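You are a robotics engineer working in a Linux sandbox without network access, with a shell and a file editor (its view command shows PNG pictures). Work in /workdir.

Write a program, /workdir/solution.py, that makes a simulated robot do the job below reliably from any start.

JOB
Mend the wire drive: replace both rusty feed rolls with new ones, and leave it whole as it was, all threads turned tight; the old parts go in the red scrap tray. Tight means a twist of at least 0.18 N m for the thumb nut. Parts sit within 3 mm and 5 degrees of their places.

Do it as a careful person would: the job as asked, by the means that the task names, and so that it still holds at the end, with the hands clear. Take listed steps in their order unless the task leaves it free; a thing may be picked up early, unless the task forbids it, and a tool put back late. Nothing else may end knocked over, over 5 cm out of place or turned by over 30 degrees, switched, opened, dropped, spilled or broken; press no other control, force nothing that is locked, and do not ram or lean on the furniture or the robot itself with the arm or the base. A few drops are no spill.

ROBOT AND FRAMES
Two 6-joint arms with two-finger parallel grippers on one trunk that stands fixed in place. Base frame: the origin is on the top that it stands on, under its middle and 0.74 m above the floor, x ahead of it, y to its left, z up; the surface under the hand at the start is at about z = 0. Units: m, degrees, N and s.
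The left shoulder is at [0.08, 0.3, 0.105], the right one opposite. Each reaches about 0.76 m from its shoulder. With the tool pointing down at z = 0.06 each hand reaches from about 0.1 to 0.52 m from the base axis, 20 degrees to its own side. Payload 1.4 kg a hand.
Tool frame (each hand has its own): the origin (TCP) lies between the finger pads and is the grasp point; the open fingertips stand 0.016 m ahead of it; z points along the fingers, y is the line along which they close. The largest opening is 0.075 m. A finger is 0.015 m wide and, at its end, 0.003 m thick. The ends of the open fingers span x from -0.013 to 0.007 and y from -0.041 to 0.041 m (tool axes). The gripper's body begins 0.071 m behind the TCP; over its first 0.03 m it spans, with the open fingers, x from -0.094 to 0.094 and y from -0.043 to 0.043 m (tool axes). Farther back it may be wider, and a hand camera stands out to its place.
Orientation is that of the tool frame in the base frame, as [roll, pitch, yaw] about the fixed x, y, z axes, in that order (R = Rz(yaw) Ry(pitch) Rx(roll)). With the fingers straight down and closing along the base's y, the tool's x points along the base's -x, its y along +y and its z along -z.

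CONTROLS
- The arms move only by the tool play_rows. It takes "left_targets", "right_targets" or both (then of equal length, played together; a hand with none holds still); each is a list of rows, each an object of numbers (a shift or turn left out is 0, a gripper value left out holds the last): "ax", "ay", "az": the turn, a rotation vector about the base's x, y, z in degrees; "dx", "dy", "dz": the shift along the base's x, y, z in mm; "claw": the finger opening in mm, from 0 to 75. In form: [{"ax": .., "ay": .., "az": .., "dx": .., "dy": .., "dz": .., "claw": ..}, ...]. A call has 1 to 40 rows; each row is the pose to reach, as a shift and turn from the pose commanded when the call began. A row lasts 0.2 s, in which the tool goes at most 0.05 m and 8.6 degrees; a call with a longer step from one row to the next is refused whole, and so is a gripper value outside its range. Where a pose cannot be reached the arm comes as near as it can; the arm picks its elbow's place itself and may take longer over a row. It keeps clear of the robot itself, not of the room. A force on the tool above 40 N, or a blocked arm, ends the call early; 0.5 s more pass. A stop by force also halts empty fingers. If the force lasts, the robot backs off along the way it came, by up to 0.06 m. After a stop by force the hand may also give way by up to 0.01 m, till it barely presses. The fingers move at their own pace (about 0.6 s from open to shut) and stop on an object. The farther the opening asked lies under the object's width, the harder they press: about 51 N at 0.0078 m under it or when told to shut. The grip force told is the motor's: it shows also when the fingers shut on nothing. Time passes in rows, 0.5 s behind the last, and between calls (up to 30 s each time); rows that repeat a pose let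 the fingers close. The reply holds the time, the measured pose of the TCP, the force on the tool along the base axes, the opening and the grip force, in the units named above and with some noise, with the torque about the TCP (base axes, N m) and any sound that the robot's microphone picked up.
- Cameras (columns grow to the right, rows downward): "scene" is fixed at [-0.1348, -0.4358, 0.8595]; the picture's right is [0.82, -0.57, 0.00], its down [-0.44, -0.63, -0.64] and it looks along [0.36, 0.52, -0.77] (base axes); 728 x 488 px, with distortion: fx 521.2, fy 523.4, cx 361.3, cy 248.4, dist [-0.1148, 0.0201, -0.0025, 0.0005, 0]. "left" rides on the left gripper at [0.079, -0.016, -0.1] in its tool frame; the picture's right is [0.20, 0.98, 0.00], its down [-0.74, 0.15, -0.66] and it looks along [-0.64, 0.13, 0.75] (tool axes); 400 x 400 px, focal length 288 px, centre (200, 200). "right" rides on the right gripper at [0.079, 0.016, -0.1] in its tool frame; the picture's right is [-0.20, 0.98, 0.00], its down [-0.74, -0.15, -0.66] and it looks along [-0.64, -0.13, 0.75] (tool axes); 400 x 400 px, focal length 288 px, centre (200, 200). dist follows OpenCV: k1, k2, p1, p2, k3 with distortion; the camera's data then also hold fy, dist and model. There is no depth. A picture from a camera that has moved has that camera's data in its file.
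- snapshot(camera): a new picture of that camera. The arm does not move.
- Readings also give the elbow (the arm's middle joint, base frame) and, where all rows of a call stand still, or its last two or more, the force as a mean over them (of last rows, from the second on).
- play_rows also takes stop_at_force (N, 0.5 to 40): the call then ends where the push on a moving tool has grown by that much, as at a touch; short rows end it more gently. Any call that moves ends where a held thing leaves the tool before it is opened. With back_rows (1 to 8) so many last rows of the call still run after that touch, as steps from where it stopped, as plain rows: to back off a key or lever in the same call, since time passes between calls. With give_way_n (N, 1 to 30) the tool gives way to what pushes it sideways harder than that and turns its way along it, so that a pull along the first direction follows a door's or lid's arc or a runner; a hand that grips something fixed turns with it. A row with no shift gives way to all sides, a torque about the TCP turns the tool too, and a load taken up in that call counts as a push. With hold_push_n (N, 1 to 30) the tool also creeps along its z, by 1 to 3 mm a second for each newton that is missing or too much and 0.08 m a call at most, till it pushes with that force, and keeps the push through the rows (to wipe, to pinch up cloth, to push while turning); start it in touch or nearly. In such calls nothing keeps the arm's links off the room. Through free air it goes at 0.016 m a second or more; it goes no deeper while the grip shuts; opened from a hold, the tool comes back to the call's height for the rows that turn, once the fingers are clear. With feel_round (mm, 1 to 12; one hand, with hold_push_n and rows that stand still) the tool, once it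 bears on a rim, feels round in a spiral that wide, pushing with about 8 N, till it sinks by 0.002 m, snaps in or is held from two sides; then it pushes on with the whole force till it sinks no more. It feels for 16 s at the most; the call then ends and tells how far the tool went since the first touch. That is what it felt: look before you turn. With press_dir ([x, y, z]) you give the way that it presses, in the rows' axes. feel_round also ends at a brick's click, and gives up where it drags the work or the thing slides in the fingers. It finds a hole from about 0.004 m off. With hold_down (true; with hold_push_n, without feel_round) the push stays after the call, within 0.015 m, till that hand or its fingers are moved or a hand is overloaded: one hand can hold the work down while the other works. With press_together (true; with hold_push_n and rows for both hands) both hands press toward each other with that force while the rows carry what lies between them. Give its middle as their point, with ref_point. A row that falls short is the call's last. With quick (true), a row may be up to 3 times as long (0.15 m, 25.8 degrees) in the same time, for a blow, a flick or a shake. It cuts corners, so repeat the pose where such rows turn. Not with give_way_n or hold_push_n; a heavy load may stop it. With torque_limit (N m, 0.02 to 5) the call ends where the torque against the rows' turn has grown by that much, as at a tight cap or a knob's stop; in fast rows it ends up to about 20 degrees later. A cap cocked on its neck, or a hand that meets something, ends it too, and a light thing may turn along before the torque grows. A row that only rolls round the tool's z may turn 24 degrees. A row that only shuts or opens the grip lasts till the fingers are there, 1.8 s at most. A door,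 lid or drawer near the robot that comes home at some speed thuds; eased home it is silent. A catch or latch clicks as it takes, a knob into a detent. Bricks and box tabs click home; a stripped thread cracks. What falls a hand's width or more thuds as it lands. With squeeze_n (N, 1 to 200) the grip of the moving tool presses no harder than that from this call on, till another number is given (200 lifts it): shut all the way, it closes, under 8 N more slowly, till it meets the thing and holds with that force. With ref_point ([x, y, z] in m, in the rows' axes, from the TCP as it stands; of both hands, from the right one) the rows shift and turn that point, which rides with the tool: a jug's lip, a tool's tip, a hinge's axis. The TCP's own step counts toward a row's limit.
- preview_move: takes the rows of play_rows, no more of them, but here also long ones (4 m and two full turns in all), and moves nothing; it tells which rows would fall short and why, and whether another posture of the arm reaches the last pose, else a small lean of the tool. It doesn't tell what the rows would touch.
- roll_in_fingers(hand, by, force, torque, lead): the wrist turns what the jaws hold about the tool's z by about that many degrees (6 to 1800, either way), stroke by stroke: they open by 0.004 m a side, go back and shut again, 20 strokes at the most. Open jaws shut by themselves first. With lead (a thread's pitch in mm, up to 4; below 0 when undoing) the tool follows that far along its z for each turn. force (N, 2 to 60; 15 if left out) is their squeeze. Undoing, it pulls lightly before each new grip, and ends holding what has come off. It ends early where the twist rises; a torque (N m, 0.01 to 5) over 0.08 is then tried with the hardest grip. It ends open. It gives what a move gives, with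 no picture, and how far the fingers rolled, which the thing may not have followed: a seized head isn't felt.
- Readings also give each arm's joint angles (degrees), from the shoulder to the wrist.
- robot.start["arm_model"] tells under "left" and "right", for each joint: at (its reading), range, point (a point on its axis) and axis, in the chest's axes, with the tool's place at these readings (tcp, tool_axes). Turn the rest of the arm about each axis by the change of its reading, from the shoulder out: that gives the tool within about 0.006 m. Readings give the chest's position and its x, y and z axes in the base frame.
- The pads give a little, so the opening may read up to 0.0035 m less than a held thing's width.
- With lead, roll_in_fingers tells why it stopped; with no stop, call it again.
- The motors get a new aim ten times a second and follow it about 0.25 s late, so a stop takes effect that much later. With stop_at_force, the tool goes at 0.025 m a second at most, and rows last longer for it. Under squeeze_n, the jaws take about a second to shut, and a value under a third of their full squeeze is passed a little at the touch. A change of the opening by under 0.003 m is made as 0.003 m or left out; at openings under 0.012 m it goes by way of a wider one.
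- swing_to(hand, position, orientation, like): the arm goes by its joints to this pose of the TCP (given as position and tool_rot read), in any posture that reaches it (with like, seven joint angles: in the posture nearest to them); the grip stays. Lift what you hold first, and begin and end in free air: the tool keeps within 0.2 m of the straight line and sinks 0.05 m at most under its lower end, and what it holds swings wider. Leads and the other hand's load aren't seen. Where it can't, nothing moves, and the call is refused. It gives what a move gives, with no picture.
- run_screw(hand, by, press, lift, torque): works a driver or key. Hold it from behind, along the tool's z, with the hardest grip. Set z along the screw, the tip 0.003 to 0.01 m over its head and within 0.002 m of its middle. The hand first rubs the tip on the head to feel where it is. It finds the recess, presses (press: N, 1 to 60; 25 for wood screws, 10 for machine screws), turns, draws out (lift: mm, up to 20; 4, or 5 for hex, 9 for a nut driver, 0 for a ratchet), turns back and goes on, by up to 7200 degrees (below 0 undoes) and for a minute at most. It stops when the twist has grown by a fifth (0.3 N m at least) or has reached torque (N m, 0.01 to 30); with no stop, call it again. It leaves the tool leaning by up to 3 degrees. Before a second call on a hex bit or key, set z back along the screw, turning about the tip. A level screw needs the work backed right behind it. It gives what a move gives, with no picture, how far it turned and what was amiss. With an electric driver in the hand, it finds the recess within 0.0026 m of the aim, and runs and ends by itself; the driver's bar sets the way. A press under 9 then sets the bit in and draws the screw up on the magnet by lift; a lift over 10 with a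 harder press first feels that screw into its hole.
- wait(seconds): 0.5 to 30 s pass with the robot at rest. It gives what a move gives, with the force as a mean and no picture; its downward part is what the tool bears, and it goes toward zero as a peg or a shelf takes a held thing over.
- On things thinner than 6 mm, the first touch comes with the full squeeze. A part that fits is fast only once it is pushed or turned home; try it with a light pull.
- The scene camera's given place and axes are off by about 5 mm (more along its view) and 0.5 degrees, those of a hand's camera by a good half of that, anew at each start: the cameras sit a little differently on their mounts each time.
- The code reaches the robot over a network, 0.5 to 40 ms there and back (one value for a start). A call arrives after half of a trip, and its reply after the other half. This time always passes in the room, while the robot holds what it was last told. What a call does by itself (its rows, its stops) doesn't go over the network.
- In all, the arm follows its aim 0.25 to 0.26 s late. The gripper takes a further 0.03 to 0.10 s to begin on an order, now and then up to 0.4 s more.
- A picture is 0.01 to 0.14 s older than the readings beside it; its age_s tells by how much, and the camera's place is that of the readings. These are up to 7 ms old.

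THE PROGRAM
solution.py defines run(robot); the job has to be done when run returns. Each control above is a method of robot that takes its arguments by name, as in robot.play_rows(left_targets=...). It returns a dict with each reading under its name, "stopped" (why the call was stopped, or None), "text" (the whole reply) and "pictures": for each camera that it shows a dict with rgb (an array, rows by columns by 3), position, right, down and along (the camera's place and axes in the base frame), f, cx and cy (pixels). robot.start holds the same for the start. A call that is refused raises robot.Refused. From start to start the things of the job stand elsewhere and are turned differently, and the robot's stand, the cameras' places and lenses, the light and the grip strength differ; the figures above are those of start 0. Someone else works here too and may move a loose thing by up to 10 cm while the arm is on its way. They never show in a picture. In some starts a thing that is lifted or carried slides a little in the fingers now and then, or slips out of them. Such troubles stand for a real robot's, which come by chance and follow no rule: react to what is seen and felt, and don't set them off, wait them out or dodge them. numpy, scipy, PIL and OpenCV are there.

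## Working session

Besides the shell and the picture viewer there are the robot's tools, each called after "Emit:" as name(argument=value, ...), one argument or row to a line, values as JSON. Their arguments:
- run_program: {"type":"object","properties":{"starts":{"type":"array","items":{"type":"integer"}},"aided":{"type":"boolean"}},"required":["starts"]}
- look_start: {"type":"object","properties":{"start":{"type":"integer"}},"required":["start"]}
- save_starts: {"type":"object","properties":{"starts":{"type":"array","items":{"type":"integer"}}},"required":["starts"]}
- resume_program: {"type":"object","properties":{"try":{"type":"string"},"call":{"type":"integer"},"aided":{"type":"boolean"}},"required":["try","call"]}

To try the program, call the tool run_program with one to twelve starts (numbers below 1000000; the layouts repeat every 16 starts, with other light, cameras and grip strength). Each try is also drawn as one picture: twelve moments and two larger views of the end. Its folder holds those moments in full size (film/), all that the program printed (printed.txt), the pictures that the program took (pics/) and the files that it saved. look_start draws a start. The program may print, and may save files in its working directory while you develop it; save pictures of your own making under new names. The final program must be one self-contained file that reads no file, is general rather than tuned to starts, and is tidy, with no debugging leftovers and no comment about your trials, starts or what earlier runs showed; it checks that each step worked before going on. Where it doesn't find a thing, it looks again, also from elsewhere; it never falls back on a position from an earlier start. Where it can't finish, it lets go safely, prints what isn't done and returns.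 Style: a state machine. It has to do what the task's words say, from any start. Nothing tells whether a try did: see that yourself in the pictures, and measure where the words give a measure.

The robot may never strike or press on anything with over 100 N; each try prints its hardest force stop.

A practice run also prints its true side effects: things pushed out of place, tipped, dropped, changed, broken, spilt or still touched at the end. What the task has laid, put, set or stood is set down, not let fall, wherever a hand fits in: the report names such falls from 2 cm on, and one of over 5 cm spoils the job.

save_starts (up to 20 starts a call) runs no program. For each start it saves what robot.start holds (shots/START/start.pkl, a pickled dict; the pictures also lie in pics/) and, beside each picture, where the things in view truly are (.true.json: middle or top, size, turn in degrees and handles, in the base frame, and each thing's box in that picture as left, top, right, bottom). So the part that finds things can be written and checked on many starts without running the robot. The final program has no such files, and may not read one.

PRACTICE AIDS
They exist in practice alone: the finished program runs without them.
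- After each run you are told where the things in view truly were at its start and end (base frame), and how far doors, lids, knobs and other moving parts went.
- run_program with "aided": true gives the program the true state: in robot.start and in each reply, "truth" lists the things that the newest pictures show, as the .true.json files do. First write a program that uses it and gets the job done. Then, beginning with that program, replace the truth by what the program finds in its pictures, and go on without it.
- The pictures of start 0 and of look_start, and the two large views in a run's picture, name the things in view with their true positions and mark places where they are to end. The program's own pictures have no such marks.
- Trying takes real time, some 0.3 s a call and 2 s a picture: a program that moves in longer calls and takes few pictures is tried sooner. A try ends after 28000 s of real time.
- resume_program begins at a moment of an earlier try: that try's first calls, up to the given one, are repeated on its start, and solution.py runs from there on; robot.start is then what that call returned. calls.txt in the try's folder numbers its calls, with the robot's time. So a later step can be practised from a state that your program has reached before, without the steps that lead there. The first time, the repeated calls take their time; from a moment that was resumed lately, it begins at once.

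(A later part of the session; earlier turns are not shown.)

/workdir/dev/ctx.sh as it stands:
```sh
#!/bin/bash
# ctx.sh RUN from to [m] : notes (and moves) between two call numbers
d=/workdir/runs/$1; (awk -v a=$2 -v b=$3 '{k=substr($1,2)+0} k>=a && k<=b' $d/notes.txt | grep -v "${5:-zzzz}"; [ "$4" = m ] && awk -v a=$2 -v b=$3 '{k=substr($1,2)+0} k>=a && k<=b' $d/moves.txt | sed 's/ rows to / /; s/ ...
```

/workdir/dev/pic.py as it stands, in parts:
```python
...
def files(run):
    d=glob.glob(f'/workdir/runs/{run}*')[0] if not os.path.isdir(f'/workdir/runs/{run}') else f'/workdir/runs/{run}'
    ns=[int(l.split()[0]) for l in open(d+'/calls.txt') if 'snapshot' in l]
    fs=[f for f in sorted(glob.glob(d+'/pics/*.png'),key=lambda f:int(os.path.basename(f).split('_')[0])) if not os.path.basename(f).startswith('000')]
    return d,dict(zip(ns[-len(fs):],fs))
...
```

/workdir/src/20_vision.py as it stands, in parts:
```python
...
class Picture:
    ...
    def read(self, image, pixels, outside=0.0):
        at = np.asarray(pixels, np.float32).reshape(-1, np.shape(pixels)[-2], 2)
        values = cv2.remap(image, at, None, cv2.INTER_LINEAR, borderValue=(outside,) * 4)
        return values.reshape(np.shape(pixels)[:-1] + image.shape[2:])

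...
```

```bash
cd /workdir; grep -h "STATE\|TROUBLE" runs/027_start42/notes.txt | cut -c1-60 | tr '\n' ';' | sed 's/STATE //g; s/ cpu=[0-9]*//g'; echo; grep "rusty roll\|scrap" runs/027_start42/notes.txt | awk '{k=substr($1,2)+0} k>=270 && k<=660' | sed 's/  */ /g' | cut -c1-130 | head -70
```

```text
#0 PREPARE t=0;#0 FIND_DRIVE t=0;#20 FIND_PARTS t=47;#24 FIND_PARTS t=57;#28 FIND_PARTS t=70;#32 GUARD_OFF t=83;#57 NUT_OFF t=119;#144 NUT_OFF t=253;#238 SCRAP_ROLL t=394;#265 SCRAP_ROLL t=429;#295 ROLL_ON t=466;#298 TROUBLE ROLL_ON the new roll is not where it was;#298 RECOVER t=482;#302 FIND_PARTS t=486;#314 ROLL_ON t=527;#330 TROUBLE ROLL_ON stopped in row 9 (right hand): the held;#330 RECOVER t=554;#335 FIND_PARTS t=558;#347 ROLL_ON t=603;#394 ROLL_ON t=654;#439 NUT_ON t=702;#486 TIGHTEN t=757;#547 NUT_ON t=859;#575 SCRAP_ROLL t=894;#600 TROUBLE SCRAP_ROLL the left hand does not get to its pl;#600 RECOVER t=919;#604 FIND_PARTS t=923;#614 TIGHTEN t=944;#676 GUARD_ON t=1050;#744 PRESS_GUARD t=1130;#769 INSPECT t=1153;
#285 locate rusty roll 0.73 81 at [379.9 234.7 4.5] tilt 0 err [ 7.9 5.7 -5.5] t0
#285 locate scrap tray 0.68 77 at [378. 200.2 7.8] tilt 2 err [ 8. 0.2 -7.2] t0
#295 locate rusty roll 0.76 83 at [380.7 234.5 4.5] tilt 1 err [ 8.7 5.5 -5.5] t0
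#295 locate rusty roll 0.78 66 at [382.6 168.8 4.1] tilt 0 err [ 8.6 4.8 -5.9] t0
#295 locate scrap tray 0.70 100 at [380.2 199.3 7.7] tilt 1 err [10.2 -0.7 -7.3] t0
#454 locate rusty roll 0.78 15 at [384.3 240.2 7.4] tilt 0 err [12.3 11.2 -2.6] t0
#454 locate rusty roll 0.65 21 at [385.7 163.2 14.6] tilt 46 err [11.7 -0.8 4.6] t0
#454 locate scrap tray 0.74 59 at [380.4 216.1 9.4] tilt 1 err [10.4 16.1 -5.6] t0
#459 locate rusty roll 0.66 11 at [386.4 160.1 14.9] tilt 47 err [12.4 -3.9 4.9] t0
#462 locate rusty roll 0.51 10 at [385.6 158.6 13.9] tilt 45 err [11.6 -5.4 3.9] t0
#469 locate scrap tray 0.76 54 at [381.1 215.7 7.9] tilt 0 err [11.1 15.7 -7.1] t0
#474 locate scrap tray 0.74 53 at [381.1 216. 7.8] tilt 0 err [11.1 16. -7.2] t0
#488 locate rusty roll 0.77 22 at [384.6 241.3 5.2] tilt 0 err [12.6 12.3 -4.8] t0
#488 locate rusty roll 0.53 15 at [386.1 156.5 19.7] tilt 53 err [12.1 -7.5 9.7] t0
#493 locate rusty roll 0.79 12 at [384.2 242.4 5.1] tilt 0 err [12.2 13.4 -4.9] t0
#493 locate rusty roll 0.66 11 at [386. 157.2 18.4] tilt 53 err [12. -6.8 8.4] t0
#560 locate rusty roll 0.77 15 at [385.7 158.3 17.3] tilt 55 err [11.7 -5.7 7.3] t0
#563 locate rusty roll 0.69 22 at [383.8 176.6 38.8] tilt 46 err [ 9.8 12.6 28.8] t0
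#575 grip for rusty roll 2.6939026198431106 ('left', 'rel lean 20', 'world lean 26', 'heading 83', 0.04)
#578 locate rusty roll 0.65 45 at [377.6 232.7 5.7] tilt 10 err [ 5.6 3.7 -4.3] t0
#578 locate rusty roll 0.63 44 at [383.5 169.8 27.3] tilt 47 err [ 9.5 5.8 17.3] t0
#578 locate scrap tray 0.82 103 at [374.9 204.4 10.1] tilt 1 err [ 4.9 4.4 -4.9] t0
#582 locate rusty roll 0.64 49 at [377.4 233.9 4. ] tilt 0 err [ 5.4 4.9 -6. ] t0
#582 locate rusty roll 0.60 48 at [383.1 169.5 22.2] tilt 44 err [ 9.1 5.5 12.2] t0
#582 locate scrap tray 0.78 67 at [375. 204.2 10.3] tilt 0 err [ 5. 4.2 -4.7] t0
#589 locate rusty roll 0.69 32 at [377.8 234.9 4.2] tilt 0 err [ 5.8 5.9 -5.8] t0
#589 locate rusty roll 0.61 51 at [383.7 170. 19.7] tilt 41 err [9.7 6. 9.7] t0
#589 locate scrap tray 0.78 70 at [375.5 205.4 10.2] tilt 0 err [ 5.5 5.4 -4.8] t0
#595 locate rusty roll 0.65 49 at [377.4 234.6 4.1] tilt 0 err [ 5.4 5.6 -5.9] t0
#595 locate rusty roll 0.60 51 at [383.9 168.5 20.3] tilt 38 err [ 9.9 4.5 10.3] t0
#595 locate scrap tray 0.78 73 at [375.1 204.6 10.5] tilt 0 err [ 5.1 4.6 -4.5] t0
#598 locate rusty roll 0.70 32 at [377.3 232.6 6.4] tilt 0 err [ 5.3 3.6 -3.6] t0
#598 locate rusty roll 0.56 48 at [383.5 167. 20.9] tilt 36 err [ 9.5 3. 10.9] t0
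#598 locate scrap tray 0.76 132 at [374.8 204.3 10.5] tilt 1 err [ 4.8 4.3 -4.5] t0
#600 locate rusty roll 0.66 49 at [376.7 234.9 3.9] tilt 0 err [ 4.7 5.9 -6.1] t0
#600 locate rusty roll 0.58 52 at [383.3 163.7 26.8] tilt 33 err [ 9.3 -0.3 16.8] t0
#600 locate scrap tray 0.71 98 at [374.6 205.2 10. ] tilt 1 err [ 4.6 5.2 -5. ] t0
#604 locate rusty roll 0.64 25 at [376.9 233.8 5.5] tilt 0 err [ 4.9 4.8 -4.5] t0
#604 locate scrap tray 0.77 97 at [374.4 205.3 10.6] tilt 1 err [ 4.4 5.3 -4.4] t0
#606 search rusty roll [382.3 160.5 6. ] 2 341
#608 locate rusty roll 0.56 20 at [376.8 235. 6. ] tilt 0 err [ 4.8 6. -4. ] t0
#608 locate scrap tray 0.76 138 at [374.7 206.6 10.6] tilt 1 err [ 4.7 6.6 -4.4] t0
#610 locate rusty roll 0.66 46 at [376.6 235.8 5.5] tilt 0 err [ 4.6 6.8 -4.5] t0
#610 locate scrap tray 0.79 126 at [374.1 206. 11.4] tilt 0 err [ 4.1 6. -3.6] t0
#612 locate rusty roll 0.71 30 at [378. 234.1 5.6] tilt 7 err [ 6. 5.1 -4.4] t0
#612 locate scrap tray 0.79 117 at [375.4 205.8 10. ] tilt 1 err [ 5.4 5.8 -5. ] t0
#614 locate rusty roll 0.76 63 at [379.7 235.6 6.8] tilt 0 err [ 7.7 6.6 -3.2] t0
#614 locate scrap tray 0.64 101 at [377.4 205.9 11.4] tilt 1 err [ 7.4 5.9 -3.6] t0
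#614 recognise rusty roll 1.55 0.90 t2 h-39 | 1.53 0.90 t178 h141 at [380.9 170.5 7. ] tilt 2 err [ 6.9 6.5 -3. ] t0
#620 locate rusty roll 0.66 16 at [386.9 172.4 6.9] tilt 0 err [12.9 8.4 -3.1] t0
```

```bash
cd /workdir; grep -h "STATE\|TROUBLE\|INJECT\|recognise\|grip for\|park" runs/027_start68/notes.txt | sed 's/STATE //g; s/ cpu=[0-9]*//g; s/  */ /g; s/\([0-9]\.[0-9]\)[0-9]\{4,\}/\1/g' | cut -c1-150 | awk '{k=substr($1,2)+0} k>=100 && k<=1350' | head -90
```

```text
#154 park thumb nut [280. 220. 0.] 16.5 tilt 0
#167 NUT_OFF t=322
#248 park thumb nut [400. 500. 0.] -4.2 tilt 0
#249 INJECT thumb nut travel [299.1 51.5 162.5]
#251 TROUBLE NUT_OFF injected slip
#251 RECOVER t=452
#256 FIND_PARTS t=456
#267 recognise thumb nut 0.54 0.32 t44 h-92 | 0.43 0.33 t135 h-180 | 0.42 0.30 t0 h56 at [238.5 55.2 81.6] tilt 44 err [ -46.5 -167.8 72.6] t0
#274 recognise thumb nut 0.81 0.58 t0 h113 | 0.49 0.24 t91 h179 | 0.49 0.39 t91 h-45 at [360.5 78.6 83.3] tilt 0 err [ 75.5 -144.4 74.3] t0
#281 recognise thumb nut 0.55 0.01 t134 h88 | 0.55 0.01 t46 h-92 | 0.55 0.01 t46 h90 at [403.1 32.6 36.1] tilt 134 err [ 118.1 -190.4 27.1] t0
#289 recognise thumb nut 0.93 0.26 t93 h-3 | 0.88 0.25 t93 h-7 | 0.86 0.26 t87 h177 at [ 272.9 -211.2 -15.1] tilt 93 err [ -12.1 -434.2 -24.1] t0
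#298 recognise thumb nut 0.87 0.52 t134 h180 | 0.85 0.52 t134 h135 | 0.84 0.59 t133 h91 at [48. -9.1 3.1] tilt 134 err [ 75. -223.1 -10.9] t90
#307 recognise thumb nut 0.94 0.43 t90 h-135 | 0.92 0.42 t90 h-150 | 0.89 0.43 t90 h-119 at [436.6 30.8 10.5] tilt 90 err [ 151.6 -192.2 1.5] t0
#313 recognise thumb nut 0.10 0.00 t1 h127 | 0.08 0.05 t90 h149 | 0.06 0.00 t44 h180 at [ 444.2 -202.5 -9.1] tilt 1 err [ 159.2 -425.5 -18.1] t0
#324 recognise thumb nut 0.82 0.22 t90 h-30 | 0.82 0.22 t90 h150 | 0.75 0.19 t90 h-75 at [330.3 89.3 78.1] tilt 90 err [ 45.3 -133.7 69.1] t0
#330 recognise thumb nut 0.63 0.31 t1 h176 | 0.62 0.36 t45 h45 | 0.60 0.37 t45 h136 at [364.2 11.2 42.4] tilt 1 err [ 79.2 -211.8 33.4] t0
#337 recognise thumb nut 0.68 0.38 t89 h-180 | 0.65 0.38 t91 h0 | 0.60 0.35 t89 h165 at [275.5 123.8 79.8] tilt 89 err [ -9.5 -99.2 70.8] t0
#343 recognise thumb nut 0.60 0.25 t89 h-135 | 0.53 0.23 t93 h-122 | 0.52 0.23 t91 h1 at [505.4 5.9 24.7] tilt 89 err [ 220.4 -217.1 15.7] t0
#351 recognise thumb nut 0.49 0.37 t0 h73 | 0.40 0.30 t46 h-90 | 0.36 0.31 t91 h90 at [351.8 93.7 21.4] tilt 0 err [ 66.8 -129.3 12.4] t0
#357 recognise thumb nut 0.84 0.38 t44 h180 | 0.83 0.40 t89 h166 | 0.81 0.40 t91 h-14 at [446.3 -21. -4.1] tilt 44 err [ 161.3 -244. -13.1] t0
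#366 recognise thumb nut 0.42 0.32 t45 h-90 | 0.39 0.38 t0 h-145 | 0.32 0.35 t45 h89 at [368.6 91.9 28.4] tilt 45 err [ 83.6 -131.1 19.4] t0
#372 recognise thumb nut 0.92 0.41 t136 h44 | 0.88 0.43 t179 h36 | 0.86 0.43 t1 h-144 at [371.5 293.8 -13.9] tilt 136 err [ 86.5 70.8 -22.9] t0
#387 recognise thumb nut 0.53 0.29 t89 h87 | 0.50 0.30 t0 h131 | 0.50 0.34 t45 h86 at [443.5 50.7 22.3] tilt 89 err [ 158.5 -172.3 13.3] t0
#397 recognise thumb nut 0.25 0.03 t88 h170 | 0.25 0.04 t88 h173 | 0.17 0.02 t89 h89 at [ 418.1 -142.3 -20.1] tilt 88 err [ 133.1 -365.3 -29.1] t0
#403 recognise thumb nut 0.75 0.24 t88 h180 | 0.73 0.10 t135 h-180 | 0.72 0.24 t1 h-155 at [ 271.6 -226.8 -12.3] tilt 88 err [ -13.4 -449.8 -21.3] t0
#416 recognise thumb nut 0.44 0.28 t90 h150 | 0.44 0.36 t135 h-135 | 0.43 0.31 t90 h165 at [262.4 109.3 75.9] tilt 90 err [ -22.6 -113.7 66.9] t0
#423 recognise thumb nut 0.42 0.10 t92 h-120 | 0.36 0.17 t90 h-134 | 0.36 0.04 t90 h105 at [307.9 278.3 -21.2] tilt 92 err [ 22.9 55.3 -30.2] t0
#431 recognise thumb nut 0.49 0.30 t90 h120 | 0.48 0.30 t90 h-60 | 0.45 0.29 t90 h15 at [264.3 41.6 68.4] tilt 90 err [ -20.7 -181.4 59.4] t0
#439 recognise thumb nut 0.36 0.38 t135 h-90 | 0.28 0.31 t90 h105 | 0.28 0.38 t45 h90 at [255.8 91.8 70.8] tilt 135 err [ -29.2 -131.2 61.8] t0
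#447 recognise thumb nut 0.34 0.31 t90 h90 | 0.31 0.30 t90 h75 | 0.30 0.31 t90 h105 at [345.1 109.8 19.7] tilt 90 err [ 60.1 -113.2 10.7] t0
#453 recognise thumb nut 0.66 0.35 t179 h-175 | 0.64 0.35 t1 h5 | 0.62 0.40 t86 h-0 at [370.1 327.9 -1.7] tilt 179 err [ 85.1 104.9 -10.7] t0
#462 recognise thumb nut 0.85 0.54 t4 h-56 | 0.81 0.59 t44 h135 | 0.81 0.54 t90 h-178 at [ 495.8 -144.9 70.4] tilt 4 err [ 210.8 -367.9 61.4] t0
#468 recognise thumb nut 0.33 0.14 t89 h-104 | 0.28 0.13 t91 h-94 | 0.27 0.07 t2 h-144 at [ 529.5 -112.2 40.4] tilt 89 err [ 244.5 -335.2 31.4] t0
#476 recognise thumb nut 0.35 0.21 t46 h-134 | 0.31 0.21 t90 h-180 | 0.30 0.24 t92 h-90 at [290.7 -30.5 8.8] tilt 46 err [ 5.7 -253.5 -0.2] t0
#488 recognise thumb nut 0.99 0.63 t3 h-28 | 0.96 0.65 t85 h111 | 0.88 0.61 t91 h178 at [ 487.3 -149.4 73.3] tilt 3 err [ 202.3 -372.4 64.3] t0
#494 recognise thumb nut 0.94 0.31 t92 h0 | 0.92 0.31 t88 h-180 | 0.91 0.26 t92 h4 at [ 271.1 -240.8 -14.3] tilt 92 err [ -13.9 -463.8 -23.3] t0
#505 recognise thumb nut 0.86 0.23 t135 h46 | 0.75 0.22 t180 h-144 | 0.74 0.19 t135 h0 at [176.2 -7.8 -12.8] tilt 135 err [-108.8 -230.8 -21.8] t0
#512 recognise thumb nut 1.22 0.51 t134 h135 | 1.04 0.50 t133 h179 | 0.87 0.49 t135 h-136 at [ 44.4 -12.5 2.2] tilt 134 err [ 71.4 -226.5 -11.8] t90
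#527 recognise thumb nut 0.54 0.43 t47 h-133 | 0.54 0.46 t45 h-91 | 0.50 0.40 t135 h-92 at [292.8 530.5 8.9] tilt 47 err [ 7.8 307.5 -0.1] t0
#549 recognise thumb nut 0.50 0.09 t90 h0 | 0.43 0.09 t90 h-180 | 0.32 0.08 t90 h12 at [362.7 362.1 -16.2] tilt 90 err [ 77.7 139.1 -25.2] t0
#555 recognise thumb nut 0.50 0.42 t135 h-92 | 0.50 0.44 t45 h-90 | 0.48 0.44 t1 h-13 at [278.3 518.4 12.4] tilt 135 err [ -6.7 295.4 3.4] t0
#566 recognise thumb nut 0.97 0.25 t179 h15 | 0.85 0.20 t135 h-89 | 0.81 0.29 t92 h179 at [ 265.9 -234.4 -13.2] tilt 179 err [ -19.1 -457.4 -22.2] t0
#578 recognise thumb nut 0.10 0.00 t1 h170 | 0.05 0.00 t90 h0 | 0.05 0.00 t90 h-180 at [ 191.5 -177.9 10.9] tilt 1 err [ -93.5 -400.9 1.9] t0
#587 recognise thumb nut 0.15 0.06 t89 h-29 | 0.15 0.05 t89 h-14 | 0.15 0.05 t91 h166 at [253.7 346.4 -21. ] tilt 89 err [-31.3 123.4 -30. ] t0
#601 recognise thumb nut 0.28 0.08 t90 h89 | 0.26 0.08 t90 h-91 | 0.23 0.00 t0 h150 at [306.2 418.5 -17.7] tilt 90 err [ 21.2 195.5 -26.7] t0
#617 recognise thumb nut 0.89 0.34 t179 h-170 | 0.62 0.32 t135 h-90 | 0.62 0.32 t135 h91 at [369.3 389.5 -4.9] tilt 179 err [ 84.3 166.5 -13.9] t0
#627 recognise thumb nut 0.89 0.24 t90 h105 | 0.89 0.24 t90 h-75 | 0.76 0.18 t91 h75 at [176.3 549.8 1.2] tilt 90 err [-108.7 326.8 -7.8] t0
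#639 recognise thumb nut 0.51 0.39 t135 h-92 | 0.48 0.39 t45 h88 | 0.38 0.38 t1 h-56 at [281.9 528. 2.4] tilt 135 err [ -3.1 305. -6.6] t0
#650 recognise thumb nut 0.54 0.44 t44 h86 | 0.52 0.39 t91 h-150 | 0.51 0.38 t90 h-106 at [188.2 538.3 -3.1] tilt 44 err [-96.8 315.3 -12.1] t0
#665 recognise thumb nut 0.25 0.02 t92 h92 | 0.16 0.00 t90 h90 | 0.12 0.00 t1 h82 at [ 289.2 -591.7 12. ] tilt 92 err [ 4.2 -814.7 3. ] t0
#671 recognise thumb nut 0.32 0.11 t179 h-124 | 0.27 0.13 t87 h-92 | 0.26 0.13 t93 h88 at [ 332.2 -604.2 3.2] tilt 179 err [ 47.2 -827.2 -5.8] t0
#689 recognise thumb nut 0.18 0.00 t92 h93 | 0.17 0.00 t89 h91 | 0.03 0.00 t0 h54 at [ 210.9 -589.4 13.9] tilt 92 err [ -74.1 -812.4 4.9] t0
#695 recognise thumb nut 0.43 0.02 t90 h-90 | 0.35 0.02 t89 h-31 | 0.26 0.01 t45 h47 at [ 181. -657.2 22.6] tilt 90 err [-104. -880.2 13.6] t0
#709 grip for guard 0.2 ('left', 'rel lean 0', 'world lean 0', 'heading 88', 0.05)
#722 park guard [340. 520. 0.] 72.7 tilt 0
#735 FIND_PARTS t=2052
#746 recognise thumb nut 0.64 0.27 t89 h179 | 0.63 0.34 t90 h-14 | 0.61 0.34 t90 h166 at [273.5 126.9 75. ] tilt 89 err [-11.5 -96.1 66. ] t0
#752 recognise thumb nut 0.57 0.10 t90 h-0 | 0.55 0.10 t90 h180 | 0.47 0.02 t88 h-90 at [406.7 32.7 47.1] tilt 90 err [ 121.7 -190.3 38.1] t0
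#760 recognise thumb nut 1.04 0.29 t93 h-1 | 0.88 0.29 t87 h179 | 0.86 0.21 t88 h4 at [ 272.7 -210.7 -13.4] tilt 93 err [ -12.3 -433.7 -22.4] t0
#769 recognise thumb nut 0.91 0.33 t89 h90 | 0.85 0.32 t84 h104 | 0.79 0.32 t96 h-76 at [165.6 -10.9 -13. ] tilt 89 err [-119.4 -233.9 -22. ] t0
#779 recognise thumb nut 0.73 0.25 t179 h-173 | 0.69 0.25 t135 h45 | 0.67 0.25 t90 h1 at [260.7 58.7 81.9] tilt 179 err [ -24.3 -164.3 72.9] t0
#786 recognise thumb nut 1.08 0.56 t134 h135 | 1.00 0.39 t90 h90 | 0.99 0.55 t135 h180 at [43. -7.9 -0.3] tilt 134 err [ 70. -221.9 -14.3] t90
#791 SCRAP_ROLL t=2286
#791 grip for rusty roll 2.1 ('left', 'rel lean 10', 'world lean 10', 'heading -80', 0.04)
#817 SCRAP_ROLL t=2328
#817 grip for rusty roll 2.6 ('left', 'rel lean 10', 'world lean 10', 'heading -70', 0.04)
#838 INJECT rusty roll travel [325. 193.4 163.8]
#840 TROUBLE SCRAP_ROLL injected slip
#840 RECOVER t=2364
#845 FIND_PARTS t=2368
#855 recognise rusty roll 1.56 0.90 t3 h73 | 1.54 0.90 t177 h-107 at [330.7 191.8 5.1] tilt 3 err [-8.3 -4.2 -0.9] t0
#855 SCRAP_ROLL t=2389
#855 grip for rusty roll 4.3 ('left', 'rel lean 0', 'world lean 3', 'heading 75', 0.04)
#882 ROLL_ON t=2423
#882 grip for new roll 6.1 ('left', 'rel lean 25', 'world lean 25', 'heading -135', 0.04)
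#921 TROUBLE ROLL_ON the left hand does not get to its place
#921 RECOVER t=2465
#925 FIND_PARTS t=2470
#935 recognise new roll 1.74 0.89 t3 h-47 | 1.72 0.89 t177 h133 at [165.9 -9.5 2. ] tilt 3 err [-6.1 -2.5 -4. ] t0
#935 ROLL_ON t=2500
#935 grip for new roll 6.8 ('left', 'rel lean 40', 'world lean 39', 'heading 17', 0.04)
#948 INJECT new roll rise [165.7 -6.8 4.5]
#950 TROUBLE ROLL_ON injected slip
#950 RECOVER t=2538
#954 PUT_ASIDE t=2541
#954 park new roll [140. 560. 0.] 1.0 tilt 0
#966 ROLL_ON t=2570
#966 grip for new roll 3.2 ('left', 'rel lean 10', 'world lean 11', 'heading 81', 0.04)
#1009 ROLL_ON t=2619
#1009 grip for new roll 4.4 ('left', 'rel lean 10', 'world lean 10', 'heading -70', 0.04)
```

```bash
cd /workdir; grep -h "STATE\|TROUBLE\|INJECT\|recognise thumb nut 1.[1-9]\|grip for\|park" runs/027_start68/notes.txt | sed 's/STATE //g; s/ cpu=[0-9]*//g; s/  */ /g; s/\([0-9]\.[0-9]\)[0-9]\{4,\}/\1/g' | cut -c1-150 | awk '{k=substr($1,2)+0} k>=1050' | head -40; n=$(grep "force on the tool" runs/027_start68/notes.txt | head -1 | cut -d' ' -f1 | tr -d '#'); dev/ctx.sh 027_start68 $((n-12)) $((n+1)) m "locate [rsgpn]" | cut -c1-160; grep "locate thumb" runs/027_start68/notes.txt | awk '{k=substr($1,2)+0} k>=735 && k<=1200' | sed 's/  */ /g' | awk '$5>0.5' | head -30
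```

```text
#1052 NUT_ON t=2668
#1052 grip for thumb nut 3.0 ('left', 'rel lean 0', 'world lean 22', 'heading -115', 0.029)
#1059 TROUBLE NUT_ON stopped in row 3 (left hand): the force on the tool passed its limit at 40 N (the readings are from after the stop); the commande
#1059 RECOVER t=2680
#1063 FIND_PARTS t=2683
#1073 recognise thumb nut 1.44 0.68 t1 h147 | 1.22 0.68 t179 h-33 | 1.10 0.66 t44 h178 at [276.4 220.1 4.3] tilt 1 err [-8.6 -2.9 -4.7] t0
#1073 NUT_ON t=2711
#1073 grip for thumb nut 1.8 ('left', 'rel lean 0', 'world lean 1', 'heading 20', 0.029)
#1117 TIGHTEN t=2770
#1187 NUT_ON t=2883
#1187 grip for thumb nut inf None
#1187 grip for thumb nut 14.6 ('left', 'rel lean 60', 'world lean 14', 'heading -19', 0.029)
#1189 TROUBLE NUT_ON the thumb nut is not where it was
#1189 RECOVER t=2888
#1193 FIND_PARTS t=2891
#1250 recognise thumb nut 1.21 0.40 t90 h31 | 1.09 0.40 t90 h-149 | 0.84 0.29 t90 h46 at [310.9 32.9 68.7] tilt 90 err [ 56.9 -50.1 -41.3] t0
#1442 recognise thumb nut 1.40 0.59 t134 h134 | 1.22 0.61 t134 h90 | 0.97 0.54 t180 h64 at [ 39.5 -10.4 -0.2] tilt 134 err [-214.5 -93.4 -110.2] t0
#1594 FIND_PARTS t=4184
#1599 NUT_ON t=4200
#1599 grip for thumb nut inf None
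#1599 grip for thumb nut 17.9 ('right', 'rel lean 80', 'world lean 17', 'heading -14', 0.029)
#1603 TROUBLE NUT_ON the thumb nut is not where it was
#1603 RECOVER t=4218
#1607 FIND_PARTS t=4221
#1755 recognise thumb nut 1.22 0.53 t134 h180 | 1.21 0.44 t90 h91 | 1.16 0.49 t91 h104 at [ 42.9 -15. 4.2] tilt 134 err [-211.1 -98. -105.8] t0
#1952 GIVE_UP t=5348
#1047 lower z 107.2 lag [0.2 0.1 5.8] F [2.7, -3.3, 5.4]
#1047 l 1 [0. -0. -2. 0. 0. -0.] | p [255.5 17. 109.4] j [55.9 15.7 89.3 64.9 87.7 -13.3] w 38.1 F [2.7, -3.3, 5.4]
#1048 grip 0.77 74 [0.5 -0.1 -0.7 -0. 0.5 0. ]
#1048 drive 0.69 267 jump [-0. -0.7 -0.2 0.1 0.1 -0. ]
#1048 left [0.5 -0.6 -0.2]
#1049 l 1 [0.2 0.1 5.8 -0.1 0.2 0.1] | p [256.3 17.4 109.5] j [55.8 15.8 89.2 64.9 87.7 -13.3] w 38.1 F [-4.3, 6.1, -3.4]
#1050 l 1 [0. 0. 0. 0. -0. 0. 54.] | p [256. 17.2 109.6] j [55.9 15.7 89.2 64.9 87.7 -13.3] w 54.0 F [0.2, 0.1, -0.5]
#1051 l 4 [-0. 0. 24.5 -0. -0. 0. ] | p [255.4 17.9 133.2] j [55.9 15.8 83.8 70.3 87.7 -13.3] w 54.0 F [-4.2, 7.2, -4.4]
#1052 drive 0.74 344 jump [-0.3 -0.2 0.3 0. -0. 0. ]
#1052 locate thumb nut 0.48 7 at [437. 5.6 10.7] tilt 54 err [152. -217.4 1.7] t0
#1052 STATE NUT_ON t=2668 cpu=677
#1052 grip for thumb nut 3.0374039640407595 ('left', 'rel lean 0', 'world lean 22', 'heading -115', 0.029)
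#1053 l 26 [39.6 211.9 -68.6 -9.9 8.1 -44.1 75. ] | p [294.6 228.8 66.9] j [14.2 3.8 113.5 73.5 71.6 -100.8] w 75.1 F [-5.1, -1.4, -1.4]
#1054 locate thumb nut 0.81 44 at [273.2 220.5 4.1] tilt 19 err [-11.8 -2.5 -4.9] t0
#1055 l 1 [0. 0. 0. 0. 0. 0. 43.] | p [294.6 228.8 66.8] j [14.2 3.8 113.5 73.5 71.5 -100.8] w 42.9 F [-1.4, -0.1, -0.4]
#1056 l 2 [-7.9 -2.8 -24.4 0.7 -4. 1.1] | p [287.4 225.3 40.1] j [16. 0.6 122.6 63.1 72.2 -97.4] w 42.9 F [0.9, 2.4, 3.1]
#1057 l 1 [-0.2 1.4 0. 0.4 -0.2 -0. ] | p [286.8 226.7 40.3] j [16. 0.6 122.7 63.2 72.7 -97.2] w 42.9 F [1.5, 0.0, 0.2]
#1058 locate thumb nut 0.81 47 at [274.3 219.5 5.7] tilt 0 err [-10.7 -3.5 -3.3] t0
#1058 hover error [-0.8 -3.9 2.2] 19.036108228468994
#1059 TXT ['stopped in row 3 (left hand): the force on the tool passed its limit at 40 N (the readings are from after the stop); the commanded pose is now the m
#1059 TROUBLE NUT_ON stopped in row 3 (left hand): the force on the tool passed its limit at 40 N (the readings are from after the stop); the commanded pose is 
#1059 STATE RECOVER t=2680 cpu=678
#1059 l 3 [-0.5 -4.5 3. 15.4 -11.1 -0.5] | p [287.8 224. 42.4] j [23.7 -2.5 125.2 59. 82.5 -89. ] w 42.9 F [-1.2, 0.6, 0.2]
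#1060 l 1 [-0. 0. -0. -0. -0. 0.] | p [287.8 223.9 42.4] j [23.7 -2.5 125.2 59. 82.5 -89. ] w 42.9 F [-0.7, -0.1, 0.5]
#742 locate thumb nut 0.82 25 at [277.8 220.5 5.7] tilt 0 err [-7.2 -2.5 -3.3] t0
#744 locate thumb nut 0.74 29 at [277.4 220.1 5.2] tilt 0 err [-7.6 -2.9 -3.8] t0
#746 locate thumb nut 0.83 30 at [278.4 220.4 5.2] tilt 0 err [-6.6 -2.6 -3.8] t0
#750 locate thumb nut 0.52 18 at [472.1 -30.2 2.4] tilt 55 err [ 187.1 -253.2 -6.6] t0
#756 locate thumb nut 0.53 27 at [ 403.9 -133.7 12.8] tilt 55 err [ 118.9 -356.7 3.8] t0
#758 locate thumb nut 0.64 6 at [ 539. -115. 15.2] tilt 0 err [ 254. -338. 6.2] t0
#765 locate thumb nut 0.57 10 at [ 47.8 -21.8 7.3] tilt 0 err [ 74.8 -235.8 -6.7] t90
#765 locate thumb nut 0.53 14 at [161.1 -11.7 1.5] tilt 0 err [-123.9 -234.7 -7.5] t0
#771 locate thumb nut 0.54 10 at [ 42.8 -25.6 8.6] tilt 0 err [ 69.8 -239.6 -5.4] t90
#791 locate thumb nut 0.78 16 at [437.4 9.4 10. ] tilt 55 err [ 152.4 -213.6 1. ] t0
#837 locate thumb nut 0.56 5 at [441.8 18.3 11.9] tilt 56 err [ 156.8 -204.7 2.9] t0
#849 locate thumb nut 0.80 34 at [275.7 219.9 4. ] tilt 0 err [-9.3 -3.1 -5. ] t0
#851 locate thumb nut 0.80 30 at [275.2 220.1 3.8] tilt 0 err [-9.8 -2.9 -5.2] t0
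#853 locate thumb nut 0.84 28 at [275.8 220.1 4.1] tilt 0 err [-9.2 -2.9 -4.9] t0
#855 locate thumb nut 0.82 34 at [277.2 220. 5.8] tilt 0 err [-7.8 -3. -3.2] t0
#857 locate thumb nut 0.81 30 at [275.7 220.4 4.6] tilt 0 err [-9.3 -2.6 -4.4] t0
#862 locate thumb nut 0.85 27 at [276.5 219.7 5.9] tilt 0 err [-8.5 -3.3 -3.1] t0
#868 locate thumb nut 0.75 33 at [275.8 220.7 5.5] tilt 0 err [-9.2 -2.3 -3.5] t0
#939 locate thumb nut 0.73 17 at [279.1 222.1 4.4] tilt 0 err [-5.9 -0.9 -4.6] t0
#943 locate thumb nut 0.75 19 at [279.6 223.4 5.7] tilt 0 err [-5.4 0.4 -3.3] t0
#954 locate thumb nut 0.75 15 at [280.1 223.5 3.7] tilt 22 err [-4.9 0.5 -5.3] t0
#1027 locate thumb nut 0.54 4 at [442.3 19.5 13. ] tilt 56 err [ 157.3 -203.5 4. ] t0
#1054 locate thumb nut 0.81 44 at [273.2 220.5 4.1] tilt 19 err [-11.8 -2.5 -4.9] t0
#1058 locate thumb nut 0.81 47 at [274.3 219.5 5.7] tilt 0 err [-10.7 -3.5 -3.3] t0
#1075 locate thumb nut 0.84 45 at [276.6 221. 4.8] tilt 0 err [-8.4 -2. -4.2] t0
#1078 locate thumb nut 0.82 48 at [276.5 220.9 5. ] tilt 0 err [-8.5 -2.1 -4. ] t0
#1189 locate thumb nut 0.63 13 at [435.1 28.6 6.1] tilt 55 err [ 181.1 -54.4 -103.9] t0
```

```bash
cd /workdir; cat > dev/ev.sh <<'E'
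#!/bin/bash
# ev.sh RUN from to : main events
grep -h "STATE\|TROUBLE\|INJECT\|recognise [a-z ]* 1\.[1-9]\|recognise [a-z ]* 2\|grip for\|park" /workdir/runs/$1/notes.txt | grep -v "STATE RECOVER" | sed 's/STATE //g; s/ cpu=[0-9]*//g; s/  */ /g; s/\([0-9]\.[0-9]\)[0-9]\{4,\}/\1/g; s/thumb //; s/rel lean /r/; s/world lean /w/; s/heading /h/; s/ | [^|]* at / at /; s/'"'"'//g' | cut -c1-135 | awk -v a=${2:-0} -v b=${3:-99999} '{k=substr($1,2)+0} k>=a && k<=b'
E
chmod +x dev/ev.sh; dev/ev.sh 027_start66 140 | head -100
```

```text
#146 park nut [400. 460. 0.] 61.1 tilt 0
#159 NUT_OFF t=271
#243 park nut [280. 220. 0.] -19.1 tilt 0
#244 INJECT nut travel [237.4 50.8 160.8]
#246 TROUBLE NUT_OFF injected slip
#251 FIND_PARTS t=412
#336 recognise nut 1.16 0.51 t136 h4 | 0.99 0.41 t91 h-32 at [262.3 88.5 83.6] tilt 136 err [18.3 -6.5 -8.4] t90
#336 CLEAR_DRIVE t=717
#336 grip for nut inf None
#336 TROUBLE CLEAR_DRIVE no hand can get at the nut
#340 FIND_PARTS t=729
#390 recognise nut 1.31 0.52 t135 h3 | 1.12 0.44 t91 h-44 at [262.2 87.8 86.2] tilt 135 err [18.2 -7.2 -5.8] t90
#390 CLEAR_DRIVE t=894
#390 grip for nut 18.3 (left, r140, w5, h1, 0.029)
#392 TROUBLE CLEAR_DRIVE the nut is not where it was
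#396 FIND_PARTS t=911
#445 recognise nut 1.11 0.38 t91 h-44 | 1.06 0.34 t89 h-178 at [261.6 95. 95.1] tilt 91 err [17.6 0. 3.1] t90
#451 recognise nut 1.27 0.44 t88 h-179 | 1.04 0.53 t134 h2 at [258.7 87.3 86.7] tilt 88 err [14.7 -7.7 -5.3] t90
#466 recognise nut 1.27 0.42 t178 h13 | 0.76 0.19 t90 h104 at [274.9 79.1 80.6] tilt 178 err [ 30.9 -15.9 -11.4] t90
#541 recognise nut 1.12 0.28 t178 h-84 | 1.07 0.27 t134 h-44 at [224. -79.8 5.3] tilt 178 err [ -20. -174.8 -86.7] t90
#751 grip for guard 0.2 (left, r0, w0, h89, 0.05)
#770 INJECT guard rise [238.4 545.1 13.4]
#772 TROUBLE FIND_PARTS injected slip
#777 FIND_PARTS t=2119
#787 recognise guard 1.83 0.97 t2 h-50 at [238.2 546.7 33. ] tilt 2 err [12.2 -2.3 -0. ] t0
#787 FIND_PARTS t=2138
#797 recognise new roll 1.72 0.89 t5 h-71 at [218.1 -82.1 1.6] tilt 5 err [ 6.1 -6.1 -4.4] t0
#797 SCRAP_ROLL t=2168
#797 grip for rusty roll 2.2 (left, r0, w0, h-81, 0.04)
#823 SCRAP_ROLL t=2212
#823 grip for rusty roll 2.2 (left, r10, w10, h-71, 0.04)
#847 ROLL_ON t=2244
#847 grip for new roll 4.8 (left, r0, w5, h-77, 0.04)
#892 ROLL_ON t=2292
#892 grip for new roll 5.0 (right, r15, w15, h-224, 0.04)
#961 NUT_ON t=2371
#961 grip for nut 1.9 (left, r0, w0, h51, 0.029)
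#1005 TIGHTEN t=2430
#1072 NUT_ON t=2533
#1072 grip for nut 9.0 (left, r0, w0, h-75, 0.029)
#1074 TROUBLE NUT_ON the nut cant be made out
#1078 FIND_PARTS t=2540
#1129 recognise nut 1.28 0.52 t134 h135 | 1.19 0.53 t135 h90 at [ 68.6 -23.3 14. ] tilt 134 err [-135.4 -106.3 -96. ] t0
#1129 NUT_ON t=2707
#1129 grip for nut inf None
#1129 grip for nut 23.1 (right, r180, w46, h-225, 0.029)
#1131 TROUBLE NUT_ON the nut is not where it was
#1135 FIND_PARTS t=2724
#1184 recognise nut 1.17 0.47 t135 h4 | 1.11 0.40 t94 h-180 at [259.7 90.4 85.6] tilt 135 err [15.7 -4.6 -6.4] t90
#1205 recognise nut 1.27 0.46 t135 h-1 | 0.97 0.40 t90 h-61 at [257.7 89.8 88.8] tilt 135 err [13.7 -5.2 -3.2] t90
#1512 grip for guard 0.2 (left, r0, w0, h89, 0.05)
#1525 park guard [340. 520. 0.] 73.7 tilt 0
#1539 FIND_PARTS t=3995
#1558 recognise nut 1.21 0.49 t135 h2 | 1.08 0.42 t89 h-180 at [258.9 90.7 85.1] tilt 135 err [14.9 -4.3 -6.9] t90
#1558 CLEAR_DRIVE t=4053
#1558 grip for nut 20.0 (right, r150, w15, h1, 0.029)
#1561 TROUBLE CLEAR_DRIVE there is less room round the nut than it seemed
#1565 FIND_PARTS t=4076
#1576 recognise nut 1.24 0.37 t93 h-179 | 1.12 0.46 t135 h3 at [254. 89.8 91.6] tilt 93 err [10. -5.2 -0.4] t90
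#1643 recognise nut 1.10 0.49 t136 h5 | 1.07 0.39 t89 h-178 at [256.2 90. 90.8] tilt 136 err [12.2 -5. -1.2] t90
#1692 recognise nut 1.16 0.44 t136 h0 | 0.91 0.37 t87 h-0 at [255.1 89.6 85.1] tilt 136 err [11.1 -5.4 -6.9] t90
#1922 FIND_PARTS t=5302
#1963 NUT_ON t=5432
#1963 grip for nut inf None
#1963 grip for nut 11.7 (left, r80, w36, h78, 0.029)
#1969 TROUBLE NUT_ON the nut is not where it was
#1973 FIND_PARTS t=5444
#1983 recognise guard 1.82 0.97 t57 h-99 at [329.9 508. 21.5] tilt 57 err [ 6.9 -4. -3.5] t58
#1983 FIND_PARTS t=5470
#2078 recognise nut 1.26 0.37 t88 h-177 | 1.05 0.48 t136 h-0 at [252.4 89.1 92.7] tilt 88 err [ 8.4 -5.9 0.7] t90
#2092 recognise nut 1.32 0.53 t91 h-30 | 1.15 0.55 t90 h-44 at [254.2 102.9 96.2] tilt 91 err [10.2 7.9 4.2] t90
#2092 CLEAR_DRIVE t=5820
#2092 grip for nut 6.6 (right, r50, w42, h-210, 0.029)
#2095 TROUBLE CLEAR_DRIVE the nut is not where it was
#2099 FIND_PARTS t=5847
#2149 recognise nut 1.17 0.55 t90 h-44 | 1.11 0.54 t90 h-30 at [254.3 103. 96.1] tilt 90 err [10.3 8. 4.1] t90
#2149 CLEAR_DRIVE t=6018
#2149 grip for nut 7.0 (right, r40, w50, h-224, 0.029)
#2152 TROUBLE CLEAR_DRIVE the nut cant be made out
#2156 FIND_PARTS t=6046
#2206 recognise nut 1.28 0.54 t90 h-45 | 1.17 0.54 t90 h-30 at [254.4 100.1 94.9] tilt 90 err [10.4 5.1 2.9] t90
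#2206 CLEAR_DRIVE t=6222
#2206 grip for nut 11.1 (left, r90, w0, h-45, 0.029)
#2208 TROUBLE CLEAR_DRIVE the nut is not where it was
#2212 FIND_PARTS t=6237
#2259 recognise nut 1.20 0.50 t136 h2 | 1.07 0.44 t91 h-59 at [254.7 90.2 84.2] tilt 136 err [10.7 -4.8 -7.8] t90
#2259 CLEAR_DRIVE t=6395
#2259 grip for nut 23.2 (left, r150, w14, h1, 0.029)
#2276 TROUBLE CLEAR_DRIVE the fingers do not get down beside the nut
#2280 FIND_PARTS t=6424
#2334 recognise nut 1.22 0.39 t93 h-180 | 1.05 0.44 t135 h3 at [248.5 88.8 91.1] tilt 93 err [ 4.5 -6.2 -0.9] t90
#2344 recognise nut 1.12 0.48 t134 h90 | 1.05 0.44 t91 h-178 at [262.3 81.6 92.8] tilt 134 err [ 18.3 -13.4 0.8] t90
#2516 recognise nut 1.34 0.54 t134 h135 | 1.07 0.56 t133 h179 at [ 58.7 -20. 8.1] tilt 134 err [-145.3 -103. -101.9] t0
#2516 NUT_ON t=7277
#2516 grip for nut inf None
#2516 grip for nut 27.7 (right, r180, w46, h-211, 0.029)
#2518 TROUBLE NUT_ON the nut is not where it was
#2522 FIND_PARTS t=7291
#2571 recognise nut 1.26 0.61 t134 h134 | 1.24 0.61 t133 h91 at [ 50.8 -12.5 -2. ] tilt 134 err [-153.2 -95.5 -112. ] t0
#2571 NUT_ON t=7445
```

```bash
cd /workdir; python3 - <<'E'
exec(open('/workdir/dev/pic.py').read().split("if __name__")[0])
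d,fs=files('027_start66'); print([n for n in fs if 250<n<262 or 326<n<340 or 1120<n<1130 or 2084<n<2093 or 2562<n<2572])
E
python3 dev/pic.py 027_start66 4 400 332 334 336 2088 2090 2092 1127 1129
```

```text
[251, 253, 256, 258, 260, 328, 330, 332, 334, 336, 1122, 1125, 1127, 1129, 2085, 2087, 2089, 2092, 2564, 2567, 2569, 2571]Traceback (most recent call last):
  File "/workdir/dev/pic.py", line 18, in <module>
    n,_,tag=a.partition(':'); n=int(n); tag,_,zoom=tag.partition(':'); pic=load(fs[n]); s=2 if not zoom else 4
                                                                                ~~^^^
KeyError: 2088
```

View /workdir/dev/m.png

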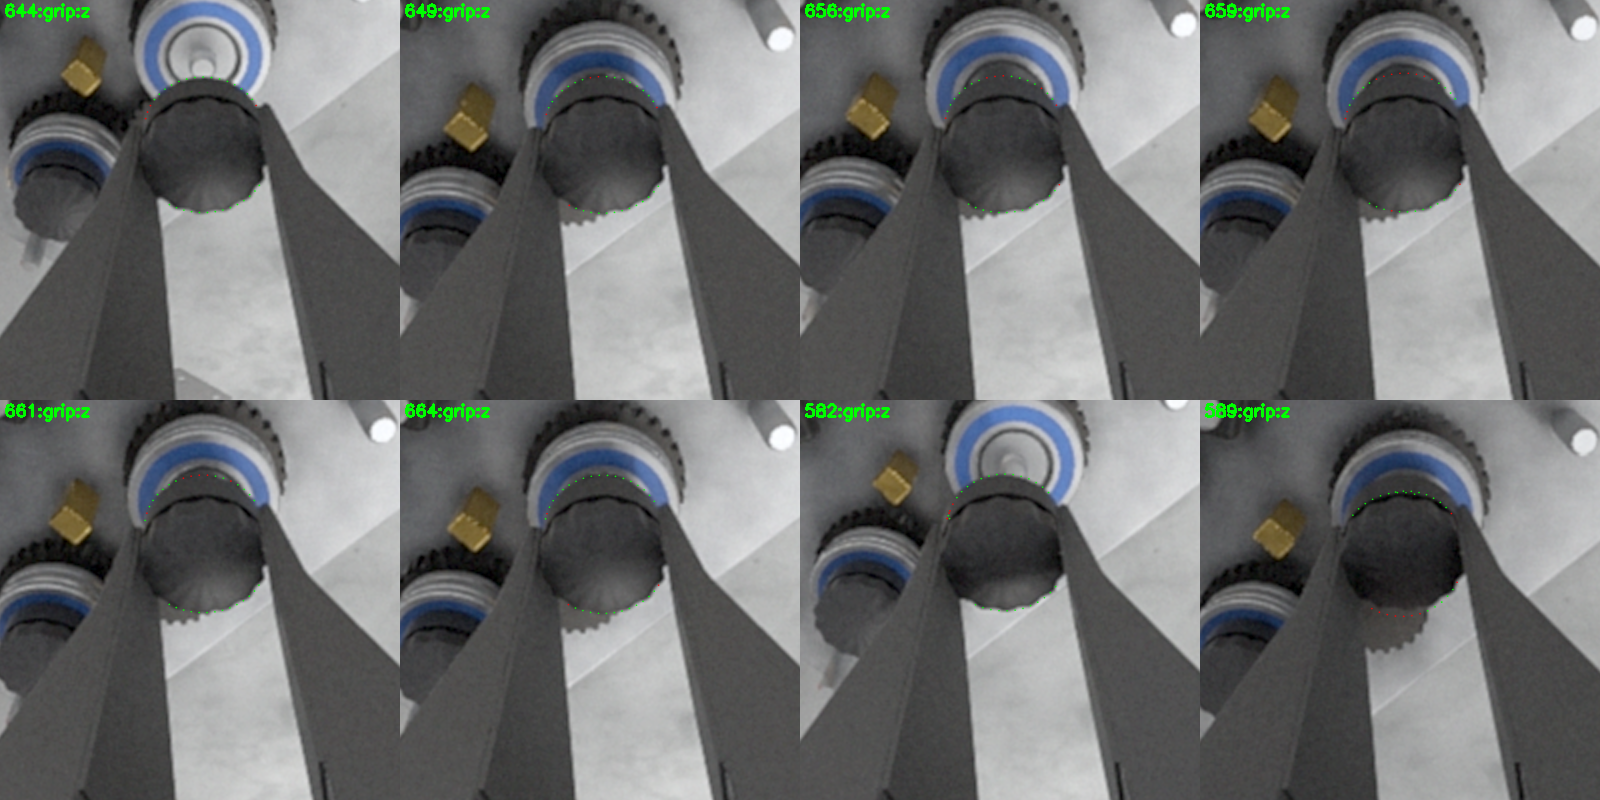

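```bash
cd /workdir; python3 dev/pic.py 027_start66 4 400 332 334 336 2087 2089 2092 1127 1129
```

```text
(no output)
```

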